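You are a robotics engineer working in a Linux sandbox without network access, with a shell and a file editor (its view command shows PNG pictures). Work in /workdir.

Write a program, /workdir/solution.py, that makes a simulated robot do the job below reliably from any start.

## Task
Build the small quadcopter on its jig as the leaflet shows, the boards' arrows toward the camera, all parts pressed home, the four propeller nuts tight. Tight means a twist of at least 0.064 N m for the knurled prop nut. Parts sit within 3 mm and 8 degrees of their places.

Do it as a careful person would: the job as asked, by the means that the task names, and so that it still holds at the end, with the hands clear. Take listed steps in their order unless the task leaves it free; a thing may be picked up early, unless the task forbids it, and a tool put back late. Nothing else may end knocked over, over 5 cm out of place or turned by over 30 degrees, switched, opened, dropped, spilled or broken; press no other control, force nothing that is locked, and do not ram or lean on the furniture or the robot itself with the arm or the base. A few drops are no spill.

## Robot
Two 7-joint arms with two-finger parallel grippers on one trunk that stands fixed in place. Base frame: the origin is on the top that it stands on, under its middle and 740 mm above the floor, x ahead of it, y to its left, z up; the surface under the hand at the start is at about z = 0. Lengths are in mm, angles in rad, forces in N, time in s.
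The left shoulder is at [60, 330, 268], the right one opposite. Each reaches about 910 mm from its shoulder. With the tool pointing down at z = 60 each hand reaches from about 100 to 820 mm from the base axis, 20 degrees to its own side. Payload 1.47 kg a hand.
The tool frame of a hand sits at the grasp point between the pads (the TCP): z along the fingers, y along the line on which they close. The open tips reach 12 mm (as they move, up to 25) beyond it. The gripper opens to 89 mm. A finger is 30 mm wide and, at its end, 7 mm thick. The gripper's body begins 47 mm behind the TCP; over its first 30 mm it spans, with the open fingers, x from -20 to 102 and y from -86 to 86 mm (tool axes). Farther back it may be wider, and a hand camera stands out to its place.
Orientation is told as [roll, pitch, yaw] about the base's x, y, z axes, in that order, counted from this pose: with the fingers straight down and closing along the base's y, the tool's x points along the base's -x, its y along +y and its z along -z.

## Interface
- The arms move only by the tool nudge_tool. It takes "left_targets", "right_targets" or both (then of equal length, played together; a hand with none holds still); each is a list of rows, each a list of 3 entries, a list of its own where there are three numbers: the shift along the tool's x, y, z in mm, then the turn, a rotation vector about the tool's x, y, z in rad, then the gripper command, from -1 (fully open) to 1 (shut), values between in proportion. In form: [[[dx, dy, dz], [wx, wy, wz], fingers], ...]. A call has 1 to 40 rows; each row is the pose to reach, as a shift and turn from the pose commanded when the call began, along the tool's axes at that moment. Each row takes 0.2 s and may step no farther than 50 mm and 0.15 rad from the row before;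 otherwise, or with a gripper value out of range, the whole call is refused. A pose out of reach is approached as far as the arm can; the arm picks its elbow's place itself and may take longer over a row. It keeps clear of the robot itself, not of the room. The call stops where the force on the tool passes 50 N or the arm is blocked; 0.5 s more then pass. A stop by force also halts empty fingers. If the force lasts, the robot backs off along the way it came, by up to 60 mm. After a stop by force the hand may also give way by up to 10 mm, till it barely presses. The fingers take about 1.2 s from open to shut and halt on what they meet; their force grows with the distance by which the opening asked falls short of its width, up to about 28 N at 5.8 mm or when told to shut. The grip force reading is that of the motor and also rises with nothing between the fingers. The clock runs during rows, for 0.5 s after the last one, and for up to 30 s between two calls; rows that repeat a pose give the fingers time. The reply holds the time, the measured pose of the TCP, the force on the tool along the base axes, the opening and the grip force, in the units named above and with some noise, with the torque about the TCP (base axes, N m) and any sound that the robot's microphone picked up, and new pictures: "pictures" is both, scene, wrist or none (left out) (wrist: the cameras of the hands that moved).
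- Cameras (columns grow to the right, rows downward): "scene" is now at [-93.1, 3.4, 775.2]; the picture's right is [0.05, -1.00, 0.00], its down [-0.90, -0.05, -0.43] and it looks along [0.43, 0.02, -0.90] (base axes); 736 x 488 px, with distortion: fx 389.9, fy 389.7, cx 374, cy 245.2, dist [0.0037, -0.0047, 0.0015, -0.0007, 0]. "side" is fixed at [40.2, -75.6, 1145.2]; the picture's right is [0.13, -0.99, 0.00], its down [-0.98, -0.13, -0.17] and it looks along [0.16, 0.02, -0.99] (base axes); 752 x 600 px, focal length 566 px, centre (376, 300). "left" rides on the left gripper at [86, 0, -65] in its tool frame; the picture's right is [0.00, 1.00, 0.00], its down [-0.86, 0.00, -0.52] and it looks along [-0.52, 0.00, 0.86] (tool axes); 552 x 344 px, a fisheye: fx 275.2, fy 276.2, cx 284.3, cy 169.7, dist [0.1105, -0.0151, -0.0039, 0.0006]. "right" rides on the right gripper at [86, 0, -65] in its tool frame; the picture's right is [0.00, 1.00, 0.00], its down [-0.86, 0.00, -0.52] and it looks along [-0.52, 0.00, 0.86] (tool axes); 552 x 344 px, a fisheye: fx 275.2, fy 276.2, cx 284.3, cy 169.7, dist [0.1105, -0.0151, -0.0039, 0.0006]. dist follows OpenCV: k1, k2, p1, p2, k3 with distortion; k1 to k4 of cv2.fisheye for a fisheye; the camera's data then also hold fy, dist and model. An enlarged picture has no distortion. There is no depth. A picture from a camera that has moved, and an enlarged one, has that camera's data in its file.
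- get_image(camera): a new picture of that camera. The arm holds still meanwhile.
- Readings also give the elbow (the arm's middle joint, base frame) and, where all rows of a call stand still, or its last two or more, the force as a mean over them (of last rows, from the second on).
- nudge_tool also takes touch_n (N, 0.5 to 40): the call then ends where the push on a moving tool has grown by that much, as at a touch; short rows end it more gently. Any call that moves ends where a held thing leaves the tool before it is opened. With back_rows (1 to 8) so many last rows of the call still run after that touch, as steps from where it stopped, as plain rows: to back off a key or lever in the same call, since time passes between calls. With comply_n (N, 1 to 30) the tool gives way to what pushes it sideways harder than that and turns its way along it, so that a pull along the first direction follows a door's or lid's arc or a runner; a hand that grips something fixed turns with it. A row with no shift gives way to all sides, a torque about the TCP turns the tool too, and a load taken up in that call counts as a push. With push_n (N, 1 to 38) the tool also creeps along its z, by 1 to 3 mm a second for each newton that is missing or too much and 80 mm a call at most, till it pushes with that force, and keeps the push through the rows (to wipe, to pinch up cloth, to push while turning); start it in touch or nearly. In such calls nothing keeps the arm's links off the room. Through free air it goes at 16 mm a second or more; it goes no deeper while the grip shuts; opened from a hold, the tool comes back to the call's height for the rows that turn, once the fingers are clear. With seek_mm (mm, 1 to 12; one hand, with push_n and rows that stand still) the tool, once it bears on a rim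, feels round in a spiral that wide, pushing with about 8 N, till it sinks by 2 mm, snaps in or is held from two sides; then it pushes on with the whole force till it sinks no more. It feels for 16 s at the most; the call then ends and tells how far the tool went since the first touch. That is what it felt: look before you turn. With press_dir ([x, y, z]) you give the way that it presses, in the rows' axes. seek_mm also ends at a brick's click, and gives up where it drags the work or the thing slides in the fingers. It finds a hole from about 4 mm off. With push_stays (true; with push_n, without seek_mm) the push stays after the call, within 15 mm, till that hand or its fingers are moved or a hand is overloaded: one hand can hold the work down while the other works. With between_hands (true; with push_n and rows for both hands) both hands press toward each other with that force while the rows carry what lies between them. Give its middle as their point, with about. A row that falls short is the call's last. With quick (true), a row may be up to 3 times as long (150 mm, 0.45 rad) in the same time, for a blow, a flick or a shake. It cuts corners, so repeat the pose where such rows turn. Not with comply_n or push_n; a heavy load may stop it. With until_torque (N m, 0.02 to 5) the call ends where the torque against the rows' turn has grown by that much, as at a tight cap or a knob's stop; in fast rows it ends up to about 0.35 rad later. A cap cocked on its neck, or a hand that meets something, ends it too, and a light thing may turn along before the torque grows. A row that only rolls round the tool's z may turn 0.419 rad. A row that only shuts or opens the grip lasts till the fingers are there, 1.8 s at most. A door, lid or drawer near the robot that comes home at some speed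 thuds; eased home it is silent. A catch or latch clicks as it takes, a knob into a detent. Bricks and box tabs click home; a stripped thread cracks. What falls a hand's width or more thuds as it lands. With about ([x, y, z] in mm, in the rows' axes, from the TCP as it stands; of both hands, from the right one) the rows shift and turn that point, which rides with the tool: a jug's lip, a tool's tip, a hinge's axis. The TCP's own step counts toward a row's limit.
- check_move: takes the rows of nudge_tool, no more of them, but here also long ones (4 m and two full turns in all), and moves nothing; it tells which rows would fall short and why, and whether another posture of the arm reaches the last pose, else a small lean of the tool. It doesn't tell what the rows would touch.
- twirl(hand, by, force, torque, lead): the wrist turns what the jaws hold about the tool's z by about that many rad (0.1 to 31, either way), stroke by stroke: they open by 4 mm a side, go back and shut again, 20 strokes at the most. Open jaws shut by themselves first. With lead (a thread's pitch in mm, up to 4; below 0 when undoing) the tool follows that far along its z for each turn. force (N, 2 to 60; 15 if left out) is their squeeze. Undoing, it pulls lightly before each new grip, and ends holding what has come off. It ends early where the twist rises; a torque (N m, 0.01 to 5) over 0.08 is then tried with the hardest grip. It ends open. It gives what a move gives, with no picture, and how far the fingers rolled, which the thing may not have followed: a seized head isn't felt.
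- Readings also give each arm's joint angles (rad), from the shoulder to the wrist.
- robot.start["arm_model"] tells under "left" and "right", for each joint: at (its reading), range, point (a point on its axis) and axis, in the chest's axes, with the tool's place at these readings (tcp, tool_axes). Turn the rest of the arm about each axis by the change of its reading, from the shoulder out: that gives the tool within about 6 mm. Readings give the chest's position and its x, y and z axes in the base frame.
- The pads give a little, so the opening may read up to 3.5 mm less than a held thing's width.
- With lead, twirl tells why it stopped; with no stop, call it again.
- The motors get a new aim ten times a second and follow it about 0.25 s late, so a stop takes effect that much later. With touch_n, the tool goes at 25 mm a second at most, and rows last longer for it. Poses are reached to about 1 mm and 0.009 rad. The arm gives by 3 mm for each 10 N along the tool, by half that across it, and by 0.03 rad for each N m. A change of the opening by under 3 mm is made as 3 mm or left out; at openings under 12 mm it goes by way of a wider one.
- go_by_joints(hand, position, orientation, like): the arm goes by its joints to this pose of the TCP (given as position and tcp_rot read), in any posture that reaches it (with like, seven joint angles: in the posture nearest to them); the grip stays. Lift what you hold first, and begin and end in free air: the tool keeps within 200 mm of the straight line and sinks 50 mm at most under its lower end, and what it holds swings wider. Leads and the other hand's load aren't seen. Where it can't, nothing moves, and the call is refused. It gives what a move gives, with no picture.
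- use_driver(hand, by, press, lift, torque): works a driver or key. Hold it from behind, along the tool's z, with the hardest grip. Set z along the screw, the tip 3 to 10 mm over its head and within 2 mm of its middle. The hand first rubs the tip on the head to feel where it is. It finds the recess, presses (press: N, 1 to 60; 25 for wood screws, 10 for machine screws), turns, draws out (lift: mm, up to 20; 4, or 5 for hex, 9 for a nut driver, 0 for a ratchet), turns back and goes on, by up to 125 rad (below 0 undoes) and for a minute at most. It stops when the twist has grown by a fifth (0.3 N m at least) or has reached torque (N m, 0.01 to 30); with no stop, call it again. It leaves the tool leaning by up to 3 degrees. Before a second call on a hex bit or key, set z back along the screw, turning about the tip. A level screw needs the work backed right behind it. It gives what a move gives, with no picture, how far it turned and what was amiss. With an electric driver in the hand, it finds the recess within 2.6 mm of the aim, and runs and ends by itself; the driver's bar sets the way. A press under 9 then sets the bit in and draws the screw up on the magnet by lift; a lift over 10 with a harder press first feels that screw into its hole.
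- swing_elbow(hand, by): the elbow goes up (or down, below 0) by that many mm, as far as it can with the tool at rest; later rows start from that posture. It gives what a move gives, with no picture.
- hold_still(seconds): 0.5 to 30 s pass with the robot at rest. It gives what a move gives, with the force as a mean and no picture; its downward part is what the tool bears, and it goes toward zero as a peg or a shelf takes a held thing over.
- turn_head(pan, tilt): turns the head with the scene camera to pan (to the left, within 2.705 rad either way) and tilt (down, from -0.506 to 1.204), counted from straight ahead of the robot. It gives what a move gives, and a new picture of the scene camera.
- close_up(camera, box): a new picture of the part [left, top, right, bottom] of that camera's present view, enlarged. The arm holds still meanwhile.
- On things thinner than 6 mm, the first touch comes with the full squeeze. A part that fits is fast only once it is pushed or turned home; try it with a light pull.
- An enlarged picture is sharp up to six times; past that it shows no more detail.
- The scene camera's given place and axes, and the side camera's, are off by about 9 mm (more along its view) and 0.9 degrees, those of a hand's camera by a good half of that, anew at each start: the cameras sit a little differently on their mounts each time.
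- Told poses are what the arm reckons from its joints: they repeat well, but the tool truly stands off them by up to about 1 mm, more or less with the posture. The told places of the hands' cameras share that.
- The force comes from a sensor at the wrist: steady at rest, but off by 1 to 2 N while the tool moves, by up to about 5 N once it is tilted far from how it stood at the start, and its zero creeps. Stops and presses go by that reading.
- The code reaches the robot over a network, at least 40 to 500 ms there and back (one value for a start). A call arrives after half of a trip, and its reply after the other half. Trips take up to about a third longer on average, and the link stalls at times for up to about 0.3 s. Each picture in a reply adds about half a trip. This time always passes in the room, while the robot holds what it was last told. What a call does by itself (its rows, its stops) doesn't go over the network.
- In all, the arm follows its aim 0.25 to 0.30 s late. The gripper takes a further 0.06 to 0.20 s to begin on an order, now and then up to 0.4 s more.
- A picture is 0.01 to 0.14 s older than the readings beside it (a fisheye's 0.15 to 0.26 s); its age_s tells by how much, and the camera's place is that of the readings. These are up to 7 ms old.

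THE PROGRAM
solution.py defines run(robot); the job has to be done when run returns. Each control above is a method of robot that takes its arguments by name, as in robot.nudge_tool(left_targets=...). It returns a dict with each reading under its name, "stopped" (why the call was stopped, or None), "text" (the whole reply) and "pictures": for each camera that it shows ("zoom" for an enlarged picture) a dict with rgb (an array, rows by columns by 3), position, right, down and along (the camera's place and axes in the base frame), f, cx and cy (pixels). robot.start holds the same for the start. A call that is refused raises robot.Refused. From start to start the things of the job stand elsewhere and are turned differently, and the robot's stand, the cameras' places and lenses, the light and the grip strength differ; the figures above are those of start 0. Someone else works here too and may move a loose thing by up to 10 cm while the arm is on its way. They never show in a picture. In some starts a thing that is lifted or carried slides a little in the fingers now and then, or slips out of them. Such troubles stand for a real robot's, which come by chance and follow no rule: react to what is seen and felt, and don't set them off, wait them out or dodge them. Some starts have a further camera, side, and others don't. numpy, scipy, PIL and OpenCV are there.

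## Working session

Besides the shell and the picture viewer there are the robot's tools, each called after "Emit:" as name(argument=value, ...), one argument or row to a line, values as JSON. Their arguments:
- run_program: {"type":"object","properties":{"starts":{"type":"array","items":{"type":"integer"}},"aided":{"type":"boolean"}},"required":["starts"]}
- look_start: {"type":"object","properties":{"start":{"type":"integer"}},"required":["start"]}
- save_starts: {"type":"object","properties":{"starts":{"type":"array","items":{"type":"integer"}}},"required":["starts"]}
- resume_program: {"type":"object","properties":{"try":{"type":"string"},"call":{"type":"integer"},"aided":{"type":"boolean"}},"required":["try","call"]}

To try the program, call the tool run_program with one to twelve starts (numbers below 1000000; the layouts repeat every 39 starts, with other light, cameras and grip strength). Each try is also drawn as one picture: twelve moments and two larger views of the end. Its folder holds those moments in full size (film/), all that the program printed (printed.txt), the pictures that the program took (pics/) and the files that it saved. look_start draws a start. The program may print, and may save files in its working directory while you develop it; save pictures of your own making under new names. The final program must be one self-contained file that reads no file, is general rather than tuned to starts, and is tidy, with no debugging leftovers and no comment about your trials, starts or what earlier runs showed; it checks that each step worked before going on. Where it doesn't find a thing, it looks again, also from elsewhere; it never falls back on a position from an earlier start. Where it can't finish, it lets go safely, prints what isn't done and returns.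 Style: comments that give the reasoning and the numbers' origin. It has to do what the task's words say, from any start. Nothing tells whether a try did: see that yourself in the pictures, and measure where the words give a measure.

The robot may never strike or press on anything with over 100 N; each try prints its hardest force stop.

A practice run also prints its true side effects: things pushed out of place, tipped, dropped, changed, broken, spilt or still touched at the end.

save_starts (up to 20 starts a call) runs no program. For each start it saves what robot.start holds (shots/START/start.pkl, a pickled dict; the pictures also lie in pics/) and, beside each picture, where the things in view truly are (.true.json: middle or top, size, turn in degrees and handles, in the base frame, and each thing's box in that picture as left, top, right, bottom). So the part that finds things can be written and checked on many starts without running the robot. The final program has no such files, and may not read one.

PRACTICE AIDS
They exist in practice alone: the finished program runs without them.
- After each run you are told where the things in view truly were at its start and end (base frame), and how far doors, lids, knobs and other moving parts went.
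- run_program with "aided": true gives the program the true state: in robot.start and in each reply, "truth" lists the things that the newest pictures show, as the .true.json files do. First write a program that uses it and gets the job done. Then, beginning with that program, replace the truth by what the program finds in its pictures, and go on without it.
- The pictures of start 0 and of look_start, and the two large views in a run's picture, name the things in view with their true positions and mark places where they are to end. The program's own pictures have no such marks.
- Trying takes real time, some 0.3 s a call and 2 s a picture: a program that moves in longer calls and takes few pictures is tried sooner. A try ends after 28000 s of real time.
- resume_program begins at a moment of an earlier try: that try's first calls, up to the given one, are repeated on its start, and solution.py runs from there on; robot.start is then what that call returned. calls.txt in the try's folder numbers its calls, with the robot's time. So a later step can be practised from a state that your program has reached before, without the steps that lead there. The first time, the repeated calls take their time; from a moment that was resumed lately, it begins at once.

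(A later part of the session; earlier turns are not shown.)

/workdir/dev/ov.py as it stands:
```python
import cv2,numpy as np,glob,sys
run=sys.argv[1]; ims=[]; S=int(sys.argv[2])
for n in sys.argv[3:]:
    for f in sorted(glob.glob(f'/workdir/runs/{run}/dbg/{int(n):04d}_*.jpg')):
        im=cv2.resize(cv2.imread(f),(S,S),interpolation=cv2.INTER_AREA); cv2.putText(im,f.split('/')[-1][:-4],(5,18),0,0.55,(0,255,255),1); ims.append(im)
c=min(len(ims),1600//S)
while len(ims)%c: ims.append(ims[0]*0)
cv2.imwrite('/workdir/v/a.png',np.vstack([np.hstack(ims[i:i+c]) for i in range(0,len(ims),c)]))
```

Emit:
run_program(
  starts=[72,73,58,65],
)

```text
start 72: the program ran to its end; ended at 1944 s after 941 calls; force stops 0; side effects: none; picture: runs/028_start72/film.png
truly, at the start (base frame, mm): speed control board middle [253.0, -87.0, 5.0], turned -34.0 degrees; flight control board middle [146.0, -215.0, 5.0], turned -10.0 degrees; video board middle [94.0, -38.0, 5.0], turned 15.0 degrees; orange propeller middle [415.0, -77.0, 20.0], turned -13.0 degrees; teal propeller middle [393.0, -174.0, 20.0], turned -13.0 degrees; orange propeller middle [382.0, -223.0, 20.0], turned -13.0 degrees; teal propeller middle [404.0, -125.0, 20.0], turned -13.0 degrees; camera middle [188.0, 222.0, 11.0], turned -2.0 degrees; receiver middle [251.0, -23.0, 6.0], turned 164.0 degrees; battery deck middle [470.0, 331.0, 7.0], turned -77.0 degrees; small battery middle [478.0, 22.0, 12.0], turned 167.0 degrees; antenna middle [449.0, -337.0, 7.0], turned -40.0 degrees; propeller guard middle [278.0, 314.0, 15.0], turned -22.0 degrees; knurled prop nut middle [385.0, -13.0, 7.0], turned -106.0 degrees; propeller guard middle [348.0, 467.0, 15.0], turned -109.0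 degrees; knurled prop nut middle [201.0, -175.0, 7.0], turned -143.0 degrees
truly, at the end (base frame, mm): speed control board middle [345.0, 113.0, 29.0], turned -103.0 degrees; flight control board middle [345.0, 113.0, 38.0], turned -103.0 degrees; video board middle [345.0, 113.0, 47.0], turned -103.0 degrees; orange propeller middle [301.0, 190.0, 42.0], turned -103.0 degrees; teal propeller middle [418.0, 164.0, 42.0], turned -104.0 degrees; orange propeller middle [389.0, 35.0, 42.0], turned -106.0 degrees; teal propeller middle [272.0, 62.0, 42.0], turned -105.0 degrees; camera middle [276.0, 128.0, 32.0], turned -103.0 degrees; receiver middle [403.0, 100.0, 30.0], turned -103.0 degrees; battery deck middle [345.0, 113.0, 65.0], turned 77.0 degrees; small battery middle [345.0, 113.0, 74.0], turned -103.0 degrees; antenna middle [431.0, 94.0, 54.0], turned 92.0 degrees; propeller guard middle [301.0, 190.0, 36.0], turned -9.0 degrees; knurled prop nut middle [272.0, 62.0, 53.0], turned -147.0 degrees; propeller guard middle [389.0, 35.0, 36.0], turned 168.0 degrees; knurled prop nut middle [418.0, 164.0, 53.0], turned -103.0 degrees

start 73: the program ran to its end; ended at 1618 s after 825 calls; force stops 0; side effects: none; picture: runs/028_start73/film.png
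truly, at the start (base frame, mm): speed control board middle [170.0, 107.0, 5.0], turned -163.0 degrees; flight control board middle [45.0, 92.0, 5.0], turned 66.0 degrees; video board middle [99.0, -27.0, 5.0], turned 71.0 degrees; orange propeller middle [426.0, 113.0, 20.0], turned -9.0 degrees; teal propeller middle [411.0, 14.0, 20.0], turned -9.0 degrees; orange propeller middle [404.0, -35.0, 20.0], turned -9.0 degrees; teal propeller middle [419.0, 64.0, 20.0], turned -9.0 degrees; camera middle [227.0, 330.0, 11.0], turned -175.0 degrees; receiver middle [383.0, -157.0, 6.0], turned 149.0 degrees; battery deck middle [602.0, 515.0, 7.0], turned -4.0 degrees; small battery middle [528.0, 172.0, 12.0], turned 167.0 degrees; antenna middle [286.0, -72.0, 7.0], turned -171.0 degrees; propeller guard middle [296.0, 461.0, 15.0], turned 7.0 degrees; knurled prop nut middle [258.0, 166.0, 7.0], turned -73.0 degrees; propeller guard middle [406.0, 571.0, 15.0], turned -94.0 degrees; knurled prop nut middle [294.0, 91.0, 7.0], turned 60.0 degrees
truly, at the end (base frame, mm): speed control board middle [395.0, 264.0, 29.0], turned -103.0 degrees; flight control board middle [395.0, 264.0, 38.0], turned -103.0 degrees; video board middle [395.0, 264.0, 47.0], turned -103.0 degrees; orange propeller middle [439.0, 186.0, 42.0], turned 78.0 degrees; teal propeller middle [468.0, 315.0, 42.0], turned 76.0 degrees; orange propeller middle [351.0, 341.0, 42.0], turned 79.0 degrees; teal propeller middle [322.0, 213.0, 42.0], turned 75.0 degrees; camera middle [326.0, 279.0, 32.0], turned -103.0 degrees; receiver middle [453.0, 250.0, 30.0], turned 77.0 degrees; battery deck middle [395.0, 264.0, 65.0], turned 77.0 degrees; small battery middle [395.0, 264.0, 74.0], turned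 -103.0 degrees; antenna middle [481.0, 244.0, 54.0], turned -71.0 degrees; propeller guard middle [439.0, 186.0, 36.0], turned 77.0 degrees; knurled prop nut middle [468.0, 315.0, 53.0], turned -89.0 degrees; propeller guard middle [468.0, 315.0, 36.0], turned -101.0 degrees; knurled prop nut middle [351.0, 341.0, 53.0], turned 77.0 degrees
The speed control board did not go down; leading it on anew.
The speed control board did not go down; leading it on anew.
The antenna did not go down; leading it on anew.
The antenna did not go down; leading it on anew.
The antenna did not go down; leading it on anew.

start 58: the program ran to its end; ended at 1793 s after 963 calls; force stops 0; side effects: none; picture: runs/028_start58/film.png
truly, at the start (base frame, mm): speed control board middle [137.0, -154.0, 5.0], turned 0.0 degrees; flight control board middle [146.0, 10.0, 5.0], turned -130.0 degrees; video board middle [289.0, -391.0, 5.0], turned -108.0 degrees; orange propeller middle [406.0, -161.0, 20.0], turned -9.0 degrees; teal propeller middle [391.0, -260.0, 20.0], turned -9.0 degrees; orange propeller middle [383.0, -309.0, 20.0], turned -9.0 degrees; teal propeller middle [398.0, -210.0, 20.0], turned -9.0 degrees; camera middle [146.0, -250.0, 11.0], turned -11.0 degrees; receiver middle [415.0, -435.0, 6.0], turned -167.0 degrees; battery deck middle [554.0, 271.0, 7.0], turned -1.0 degrees; small battery middle [204.0, -145.0, 12.0], turned -180.0 degrees; antenna middle [212.0, -216.0, 7.0], turned -75.0 degrees; propeller guard middle [213.0, 226.0, 15.0], turned -15.0 degrees; knurled prop nut middle [256.0, -296.0, 7.0], turned 66.0 degrees; propeller guard middle [278.0, 360.0, 15.0], turned 164.0 degrees; knurled prop nut middle [15.0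, -207.0, 7.0], turned -68.0 degrees
truly, at the end (base frame, mm): speed control board middle [345.0, 13.0, 29.0], turned -103.0 degrees; flight control board middle [345.0, 13.0, 38.0], turned -103.0 degrees; video board middle [345.0, 13.0, 47.0], turned -103.0 degrees; orange propeller middle [301.0, 91.0, 42.0], turned -99.0 degrees; teal propeller middle [417.0, 64.0, 42.0], turned -104.0 degrees; orange propeller middle [388.0, -64.0, 42.0], turned -99.0 degrees; teal propeller middle [272.0, -38.0, 42.0], turned -104.0 degrees; camera middle [276.0, 29.0, 32.0], turned -103.0 degrees; receiver middle [403.0, 0.0, 30.0], turned -104.0 degrees; battery deck middle [344.0, 13.0, 65.0], turned -103.0 degrees; small battery middle [344.0, 13.0, 74.0], turned 77.0 degrees; antenna middle [430.0, -6.0, 54.0], turned 136.0 degrees; propeller guard middle [388.0, -64.0, 36.0], turned 167.0 degrees; knurled prop nut middle [300.0, 91.0, 53.0], turned 103.0 degrees; propeller guard middle [417.0, 64.0, 36.0], turned 170.0 degrees; knurled prop nut middle [388.0, -64.0, 53.0], turned -90.0 degrees
The video board did not go down; leading it on anew.
The video board did not go down; leading it on anew.
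Trying anew: the left hand was stopped on its way up.

start 65: the program ran to its end; ended at 2053 s after 1098 calls; force stops 0; side effects: none; picture: runs/028_start65/film.png
truly, at the start (base frame, mm): speed control board middle [131.0, 198.0, 5.0], turned 102.0 degrees; flight control board middle [264.0, -292.0, 5.0], turned 164.0 degrees; video board middle [107.0, 93.0, 5.0], turned -58.0 degrees; orange propeller middle [418.0, -68.0, 20.0], turned -13.0 degrees; teal propeller middle [396.0, -166.0, 20.0], turned -13.0 degrees; orange propeller middle [385.0, -215.0, 20.0], turned -13.0 degrees; teal propeller middle [407.0, -117.0, 20.0], turned -13.0 degrees; camera middle [525.0, -209.0, 11.0], turned 44.0 degrees; receiver middle [203.0, -35.0, 6.0], turned -173.0 degrees; battery deck middle [554.0, 329.0, 7.0], turned -11.0 degrees; small battery middle [172.0, -222.0, 12.0], turned 34.0 degrees; antenna middle [202.0, -108.0, 7.0], turned -179.0 degrees; propeller guard middle [275.0, 289.0, 15.0], turned -105.0 degrees; knurled prop nut middle [450.0, -354.0, 7.0], turned -88.0 degrees; propeller guard middle [244.0, 476.0, 15.0], turned 40.0 degrees; knurled prop nut middle [83.0, -156.0, 7.0], turned 167.0 degrees
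truly, at the end (base frame, mm): speed control board middle [344.0, 114.0, 29.0], turned -103.0 degrees; flight control board middle [344.0, 114.0, 38.0], turned -103.0 degrees; video board middle [344.0, 114.0, 47.0], turned -103.0 degrees; orange propeller middle [300.0, 191.0, 42.0], turned 78.0 degrees; teal propeller middle [271.0, 63.0, 42.0], turned 75.0 degrees; orange propeller middle [388.0, 36.0, 42.0], turned 80.0 degrees; teal propeller middle [417.0, 164.0, 42.0], turned 75.0 degrees; camera middle [275.0, 129.0, 32.0], turned -102.0 degrees; receiver middle [403.0, 100.0, 30.0], turned 77.0 degrees; battery deck middle [344.0, 114.0, 65.0], turned 77.0 degrees; small battery middle [344.0, 114.0, 74.0], turned 77.0 degrees; antenna middle [430.0, 94.0, 54.0], turned -100.0 degrees; propeller guard middle [271.0, 62.0, 36.0], turned -107.0 degrees; knurled prop nut middle [417.0, 165.0, 53.0], turned 119.0 degrees; propeller guard middle [388.0, 36.0, 36.0], turned 74.0 degrees; knurled prop nut middle [388.0, 36.0, 53.0], turned -167.0 degrees
Looking on: the receiver cannot be made out.
Trying anew: the fingers met something beside the camera.
The orange propeller did not go down; leading it on anew.
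The orange propeller did not go down; leading it on anew.
The orange propeller did not go down; leading it on anew.
The orange propeller did not go down; leading it on anew.
Trying anew: the left hand did not get through.
Trying anew: the left hand did not get through.
The battery did not go down; leading it on anew.
The battery did not go down; leading it on anew.
The battery did not go down; leading it on anew.
The battery did not go down; leading it on anew.
The battery did not go down; leading it on anew.
The battery did not go down; leading it on anew.
Trying anew: the battery does not go onto its seat.
```

```bash
cd /workdir; show(){ grep -v 'nudge_tool \["stopped in row' runs/$1/log.txt | grep -B$3 -A$4 "$2" | cut -c1-175 | sed 's/  */ /g'; }; echo 65 battery; show 028_start65 'battery did not' 3 0 | head -40; show 028_start65 'battery does not' 0 22;  echo 65 orange; show 028_start65 'orange propeller did not' 3 4 | head -30
```

```text
65 battery
[1006 1922s 3140r] fit measure_grip 0.76 [ 0.39 1.21 -0.05 -0.09 -0.17 0.03] colour 0.91
[1006 1922s 3141r] fit align 0.40 [-0.42 -0.17 -0.32 0.01 0.3 -0.18] 
[1008 1928s 3150r] glide stop touch 14 off [-0.38 -0.21 20.18] F [0.0, 0.9, -0.5] w 30.0 sq 28.2 (5r)
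[1008 1928s 3150r] >>>> The battery did not go down; leading it on anew.
[1010 1930s 3154r] fit measure_grip 0.74 [ 0.02 0.21 0.09 -0.05 -0.02 -0.09] colour 0.91
[1010 1930s 3156r] fit align 0.38 [ 0.09 -0.19 0.24 -0.1 0.23 -0. ] 
[1012 1936s 3163r] glide stop touch 14 off [-1.13 0.29 21.04] F [-1.4, 0.3, -0.2] w 30.0 sq 28.1 (5r)
[1012 1936s 3163r] >>>> The battery did not go down; leading it on anew.
--
[1016 1945s 3178r] glide stop touch 14 off [ 0.14 -0.2 14.59] F [-0.7, -0.9, 0.8] w 30.0 sq 27.8 (8r)
[1019 1948s 3184r] fit height_on_seat 0.97 [-0.58 -0.29 2.7 0.14 -0.44 -0.22] colour 1.00
[1020 1951s 3186r] glide ok touch 4 off [ 0.04 0.3 -0.51] F [-0.3, 1.0, 0.4] w 35.1 sq 0.0 (2r)
[1021 1952s 3188r] >>>> The battery did not go down; leading it on anew.
[1023 1954s 3193r] fit measure_grip 0.75 [-1.32 0.11 -0.77 0.01 -0.68 0.54] colour 0.91
[1023 1954s 3194r] fit align 0.35 [-0.18 -0.12 -0.08 0.09 0.32 -0.23] 
[1025 1961s 3202r] glide stop touch 14 off [ 0.24 0.72 21.77] F [-0.9, 0.9, 0.6] w 30.0 sq 28.3 (5r)
[1025 1961s 3202r] >>>> The battery did not go down; leading it on anew.
[1027 1962s 3206r] fit measure_grip 0.79 [ 0.65 0.57 -0.25 0.04 0.18 0.12] colour 0.91
[1027 1962s 3207r] fit align 0.49 [-0.06 -0.12 0.4 -0.15 0.28 -0.08] 
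[1029 1968s 3214r] glide stop touch 14 off [ 0.14 0.56 21.85] F [-0.3, 0.1, 1.1] w 30.0 sq 27.9 (4r)
[1029 1968s 3214r] >>>> The battery did not go down; leading it on anew.
--
[1033 1977s 3229r] glide stop touch 14 off [ 0.34 -0.02 13.65] F [0.3, 0.1, 1.0] w 30.0 sq 28.3 (7r)
[1036 1980s 3234r] fit height_on_seat 0.93 [-0.17 0.13 2.61 -0.13 -0.31 0.27] colour 1.00
[1037 1984s 3237r] glide ok touch 4 off [ 0.04 0.08 -0.05] F [-0.3, 0.8, 0.2] w 35.1 sq 0.0 (2r)
[1038 1985s 3239r] >>>> The battery did not go down; leading it on anew.
[1039 1987s 3242r] >>>> Trying anew: the battery does not go onto its seat.
[1043 1996s 3252r] glide ok touch 8 off [-0.21 -0.27 0.27] F [-0.1, 0.3, -0.4] w 30.0 sq 28.4 (4r)
[1044 1996s 3254r] fit measure_grip 0.69 [-0.9 -0. -0.01 0.1 -0.64 -0.07] colour 1.00
[1046 2001s 3259r] glide ok touch 2.5 off [0.02 0.35 0.26] F [0.0, 0.8, 0.3] w 30.0 sq 28.1 (3r)
[1051 2006s 3265r] look_round right [272. -87. 12.] batt[272,-86,11]88 (2r)
[1052 2006s 3266r] fit measure 1.00 [-0.01 0.27 0.52 0.2 0.02 -0.12] 
[1052 2006s 3266r] next_move right batt[271,-86,12]88 cost 4.1 w 30 margin 5.0 lean 0.00->0.00 goal [344.86 112.69 61.1 ] seat (6r)
[1057 2010s 3271r] fit pick 0.99 [-0.02 0.39 0.11 -0.01 -0.01 0. ] colour 1.00
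[1059 2014s 3273r] glide ok touch 4 off [-0.04 -0.17 -0.08] F [-0.1, 0.7, 0.5] w 40.0 sq 0.0 (1r)
[1061 2016s 3275r] pick width 30.0 force 27.7 (8r)
[1064 2022s 3280r] glide ok touch 8 off [ 0.17 -0.16 -0.57] F [-0.1, 0.9, -0.3] w 30.0 sq 28.0 (1r)
[1065 2022s 3282r] fit measure_grip 0.82 [-0.83 -0.97 1.61 0.07 -0.89 -0.17] colour 0.26
[1065 2022s 3284r] fit align 0.51 [-0.4 0.13 -0.28 0.03 0.07 0.02] 
[1067 2030s 3293r] glide stop touch 14 off [ 0.4 -0.1 13.68] F [-0.5, -0.2, 1.7] w 30.0 sq 28.0 (6r)
[1070 2032s 3297r] fit height_on_seat 0.99 [-1.01 0.05 2.24 0.11 0.27 -0.13] colour 0.91
[1075 2039s 3305r] glide press True aim [ 0.46 -0.57 -3.5 ] at [0.24 0.47 2.28] rot [-0.06 0.01 0.18] F [-2.9 -5.6 11.3] w 0.0 (3r)
[1076 2040s 3307r] glide press True aim [-0.22 -1.88 -7. ] at [0.24 0.27 2.18] rot [ 0.2 -0.16 0.18] F [-1.9 -5.3 16.4] w 0.0 (3r)
[1077 2042s 3310r] nudge_tool ['heard: snap']
[1077 2042s 3310r] glide press True aim [ -0.74 -2.95 -10.5 ] at [0.44 0.07 1.28] rot [ 0.25 -0.18 0.18] F [-3. -5.9 20. ] w 0.0 (3r)
[1078 2043s 3314r] glide press True aim [0. 0. 1.28] at [0.14 0.17 1.48] rot [-0.03 -0.11 0.06] F [ 1.8 -0.1 2.1] w 0.0 (3r)
[1079 2044s 3315r] glide press True aim [ 0. 0. 12.] at [-0.76 -0.13 11.58] rot [-0.11 0.03 0.06] F [ 0.2 -0.1 -0.1] w 0.0 (2r)
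[1081 2053s 3324r] ==== end
65 orange
[568 767s 1167r] fit measure_grip 0.86 [-0.22 -0.26 0.03 -0.06 -0.07 -0. ] colour 0.87
[568 767s 1168r] fit align 0.75 [ 0.25 -0.43 0.28 -0.04 -0.02 0.46] 
[570 772s 1174r] glide stop touch 14 off [ 0.31 0.05 27.43] F [0.5, 0.9, -0.6] w 13.6 sq 28.3 (4r)
[570 772s 1174r] >>>> The orange propeller did not go down; leading it on anew.
[572 773s 1178r] fit measure_grip 0.79 [ 0.06 0.12 0.08 -0.01 -0. -0. ] colour 0.87
[572 773s 1178r] fit align 0.78 [ 0.21 -0.23 0.13 -0.08 0. 0.56] 
[574 779s 1186r] glide stop touch 14 off [ 0.14 0.67 27.5 ] F [-0.5, 0.3, -0.7] w 13.6 sq 27.8 (5r)
[574 779s 1186r] >>>> The orange propeller did not go down; leading it on anew.
[576 780s 1189r] fit measure_grip 0.80 [-0.27 0.14 0.05 0. -0.08 -0. ] colour 0.87
[576 780s 1190r] fit align 0.76 [-0.27 -0.45 0.38 -0.07 -0. 0.44] 
[578 788s 1201r] glide stop touch 14 off [ 0.27 -0.28 11.21] F [0.3, 0.2, -0.3] w 13.6 sq 27.8 (8r)
[581 791s 1206r] fit height_on_seat 1.00 [ 0.25 0.39 -0.5 -0.19 0.11 0. ] colour 0.87
--
[620 846s 1270r] fit measure_grip 0.99 [-3.78 -0.19 1.95 0.01 -0.41 -0. ] colour 0.87
[620 846s 1271r] fit align 0.64 [ 0.37 -0.1 0.27 0. 0.11 0.02] 
[622 852s 1278r] glide stop touch 14 off [ 0.71 -0.33 27.42] F [0.6, 0.2, -0.1] w 13.6 sq 28.0 (5r)
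[622 852s 1278r] >>>> The orange propeller did not go down; leading it on anew.
[624 853s 1282r] fit measure_grip 0.97 [ 0.8 0.03 0.04 0. -0.29 -0. ] colour 0.87
[624 853s 1282r] fit align 0.65 [ 0.44 -0.33 0.09 -0.02 0.1 0.05] 
[626 859s 1290r] glide stop touch 14 off [ 0.96 0.08 27.08] F [0.3, 0.5, -0.2] w 13.6 sq 27.8 (5r)
[626 859s 1290r] >>>> The orange propeller did not go down; leading it on anew.
[628 860s 1294r] fit measure_grip 1.00 [-0.04 -0.22 -0. -0.02 -4.25 -0. ] colour 0.87
[628 860s 1295r] fit align 0.64 [ 0.4 -0.38 0.2 -0.03 0.1 0.04] 
[630 869s 1309r] glide stop touch 14 off [0.51 0.32 9.13] F [0.6, 0.6, -0.2] w 13.6 sq 27.7 (11r)
[633 872s 1314r] fit height_on_seat 0.93 [-0.02 -0.14 -1.07 0.08 0.1 -0. ] colour 0.87
```

```bash
cd /workdir; show(){ grep -v 'nudge_tool \["stopped in row' runs/$1/log.txt | grep -B$3 -A$4 "$2" | cut -c1-175 | sed 's/  */ /g'; }; echo 73; show 028_start73 'did not go' 4 5 | head -50; echo 58; show 028_start58 'did not go' 3 5; show 028_start58 'on its way up' 8 14
```

```text
73
[36 65s 98r] glide ok touch 8 off [ 0.35 -0.17 -0.19] F [0.0, 0.2, 0.0] w 38.0 sq 27.3 (2r)
[37 65s 101r] fit measure_grip 0.92 [ 0. -0.27 0.11 0.03 0.14 0.08] colour 1.00
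[37 65s 101r] fit align 0.91 [ 0.22 -0.16 0.39 0.01 -0.02 0.03] 
[39 69s 105r] glide stop touch 14 off [ 0.36 0.16 40.61] F [-0.5, 0.3, 0.7] w 38.0 sq 27.1 (3r)
[39 69s 105r] >>>> The speed control board did not go down; leading it on anew.
[41 71s 108r] fit measure_grip 0.91 [ 0.29 -0.05 0.06 0.02 -0.05 -0.1 ] colour 0.98
[41 71s 108r] fit align 0.94 [ 0.25 -0.16 0.18 0.01 -0.01 0.05] 
[43 75s 113r] glide stop touch 14 off [ 0.96 0.07 41.47] F [-0.2, 0.0, -0.1] w 38.0 sq 27.3 (3r)
[43 75s 113r] >>>> The speed control board did not go down; leading it on anew.
[45 76s 116r] fit measure_grip 0.89 [-0.24 -0.07 0.11 0. 0.04 -0.01] colour 0.81
[45 76s 117r] fit align 0.93 [ 0.37 -0.07 0.12 -0. -0.01 0.01] 
[47 85s 126r] glide stop touch 14 off [ 0.85 -0.18 11.51] F [-0.1, 0.0, 0.4] w 38.0 sq 26.6 (7r)
[50 87s 129r] fit height_on_seat 0.92 [ 0.19 -0.13 0.11 -0.02 0.2 0.17] colour 0.65
[50 87s 129r] ==== step 1 flight control board at x 0, y 0 of the frame
--
[340 436s 615r] glide ok touch 8 off [ 0.07 -0.35 0. ] F [-1.1, -0.3, 0.3] w 16.4 sq 28.0 (4r)
[341 436s 617r] fit antenna 0.80 [ 1.19 0.28 0.85 0.5 -3.1 -0.02] tip [ 0.02 2.32 -0.87] off goal [ 0.15 2.1 27.17]
[341 436s 617r] fit align 0.77 [ 0.77 -0.44 0.15 0.01 -0.04 -0.04] 
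[343 439s 621r] glide stop touch 8 off [-0.04 -0.15 21.71] F [-1.6, -0.1, 0.6] w 16.4 sq 28.3 (2r)
[343 439s 621r] >>>> The antenna did not go down; leading it on anew.
[345 441s 625r] fit antenna 0.75 [-0.27 0.01 2.81 0.16 0.85 -0. ] tip [ 0.06 1.1 -2.23] off goal [-0.38 1.35 25.28]
[345 441s 625r] fit align 0.77 [ 0.58 -0.58 -0.05 0.04 -0.01 -0.03] 
[347 445s 631r] glide stop touch 8 off [-0.12 -0.55 19.72] F [-1.2, -0.1, 0.8] w 16.4 sq 27.5 (3r)
[347 445s 631r] >>>> The antenna did not go down; leading it on anew.
[349 446s 634r] fit antenna 0.74 [-1.22 0.08 1.47 -0.27 0.05 0.01] tip [-0.4 1.8 -0.45] off goal [-0.68 0.39 27.58]
[349 446s 634r] fit align 0.77 [ 0.48 -0.57 -0.06 0.03 -0.02 -0. ] 
[351 450s 639r] glide stop touch 8 off [ 0.09 -0.49 19.48] F [-1.3, -0.3, 1.1] w 16.4 sq 28.0 (3r)
[351 450s 639r] >>>> The antenna did not go down; leading it on anew.
[353 452s 642r] fit antenna 0.70 [ 0.75 0.23 1.72 0.31 5.26 -0.01] tip [ 0.25 -4.58 -2.68] off goal [ 0.09 -3.63 25.24]
[353 452s 642r] fit align 0.78 [ 0.52 -0.34 -0.09 0.04 0. -0.01] 
[355 458s 652r] glide stop touch 8 off [-0.47 0.49 4.12] F [-2.6, 0.7, 2.7] w 16.4 sq 28.2 (8r)
[356 458s 653r] fit antenna 0.76 [-0.51 -0.24 0.15 -0.19 -3.07 0.01] tip [-0.1 3.45 0.99] off goal [-0.42 4.51 -2.28]
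[359 461s 658r] fit height_on_seat 0.82 [-0.51 -0.17 -0.16 1.03 -0.09 -0. ] colour 1.00
58
[129 171s 257r] fit measure_grip 0.83 [-1.57 -0.36 1.7 -0.11 -0.74 0.1 ] colour 1.00
[129 171s 257r] fit align 0.88 [-0.35 0.47 0.28 -0.03 -0.02 0. ] 
[131 176s 263r] glide stop touch 14 off [ 0.96 0.87 22.17] F [0.0, -0.2, 0.5] w 38.0 sq 28.2 (4r)
[131 176s 263r] >>>> The video board did not go down; leading it on anew.
[133 178s 267r] fit measure_grip 0.80 [ 0.11 -0.26 -0.14 -0.02 -0. 0.09] colour 1.00
[133 178s 267r] fit align 0.85 [-0.22 0.32 0.26 -0.03 -0.02 -0.01] 
[135 182s 273r] glide stop touch 14 off [ 0.66 0.41 22.53] F [-0.1, -0.2, 0.4] w 38.0 sq 27.8 (4r)
[135 182s 273r] >>>> The video board did not go down; leading it on anew.
[137 184s 277r] fit measure_grip 0.80 [-0.02 -0.08 -0.12 -0. 0.06 0.07] colour 1.00
[137 184s 277r] fit align 0.89 [-0.34 0.15 0.1 -0.04 -0.02 0.03] 
[139 190s 286r] glide stop touch 14 off [ 0.58 -0.2 10.41] F [-0.5, -0.7, 0.7] w 38.0 sq 27.7 (7r)
[142 193s 291r] fit height_on_seat 0.95 [ 0.73 0.27 -0.15 -0.08 -0.05 0.1 ] colour 1.00
[142 193s 291r] ==== step 3 receiver at x -60, y 0 of the frame
[645 970s 1529r] look_round right [ 255. -296. 7.] nut[255,-295,7]86 nut[213,-279,7]80 (2r)
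[646 970s 1531r] fit measure 0.82 [ 0.24 -0.2 0.05 -0.02 -0.01 -0. ] 
[646 970s 1532r] next_move left nut[255,-295,7]86 cost 12.6 w 16.3 margin 5.0 lean 0.00->0.00 goal [300.77 90.81 46.4 ] seat (11r)
[654 985s 1551r] fit pick 0.81 [ 0.13 -0.71 0.04 0.01 -0.01 -0. ] colour 1.00
[656 988s 1555r] glide ok touch 4 off [ 0.14 -0.17 0.22] F [0.3, 0.3, 0.7] w 26.4 sq 0.0 (3r)
[658 991s 1560r] pick width 16.0 force 27.6 (28r)
[659 992s 1562r] nudge_tool ['heard: thud', 'stopped in row 3 (left hand): the held thing left the tool; the commanded pose is now the measured one']
[659 992s 1562r] glide stop touch None off [ 0.24 -0.07 0.49] F [0.5, 0.3, 0.8] w 0.0 sq 20.7 (3r)
[659 992s 1562r] >>>> Trying anew: the left hand was stopped on its way up.
[663 997s 1570r] look_round left [ 255. -296. 7.] nut[213,-280,7]79 nut[255,-298,7]79 (2r)
[664 997s 1571r] fit measure 0.83 [ 0.13 0. 0.07 0.01 -0. -0. ] 
[664 997s 1572r] next_move left nut[255,-297,7]79 cost 9.0 w 16.3 margin 5.0 lean 0.00->0.00 goal [300.77 90.81 46.4 ] seat (9r)
[669 1002s 1579r] fit pick 0.78 [ 0.88 1.06 -0.04 -0.01 -0.01 0. ] colour 1.00
[671 1006s 1584r] glide ok touch 4 off [-0.12 -0.36 -0.33] F [0.3, 0.2, 0.8] w 26.4 sq 0.1 (3r)
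[673 1008s 1587r] pick width 16.8 force 28.6 (15r)
[676 1014s 1598r] glide ok touch 8 off [0.4 0.28 0.03] F [0.3, 0.1, 0.9] w 16.8 sq 28.1 (4r)
[677 1014s 1600r] fit measure_grip 0.90 [-1.18 0.82 -0.06 -0.02 0.05 -0. ] colour 0.49
[677 1014s 1601r] fit align 0.71 [-0.32 -0.46 0.07 0.01 -0.05 0.15] 
[679 1020s 1612r] glide stop touch 10 off [-0.13 -0.06 13.62] F [-0.2, 0.5, 1.3] w 16.8 sq 27.3 (7r)
[682 1022s 1618r] fit height_on_seat 0.87 [ 0.36 0.03 0.64 -0.16 -0.27 -0. ] colour 1.00
[684 1087s 1760r] twirl ['fingers rolled: 20.071', 'strokes: 7']
[684 1087s 1760r] twirl False at [299.7 90.6 76. ] (140r)
[686 1148s 1882r] twirl ['fingers rolled: 15.708', 'strokes: 6']
```

```bash
cd /workdir; python3 dev/ov.py 028_start73 520 341 353 356; cp v/a.png v/b.png; python3 dev/ov.py 028_start65 520 1006 1019 1065
```

```text
(no output)
```

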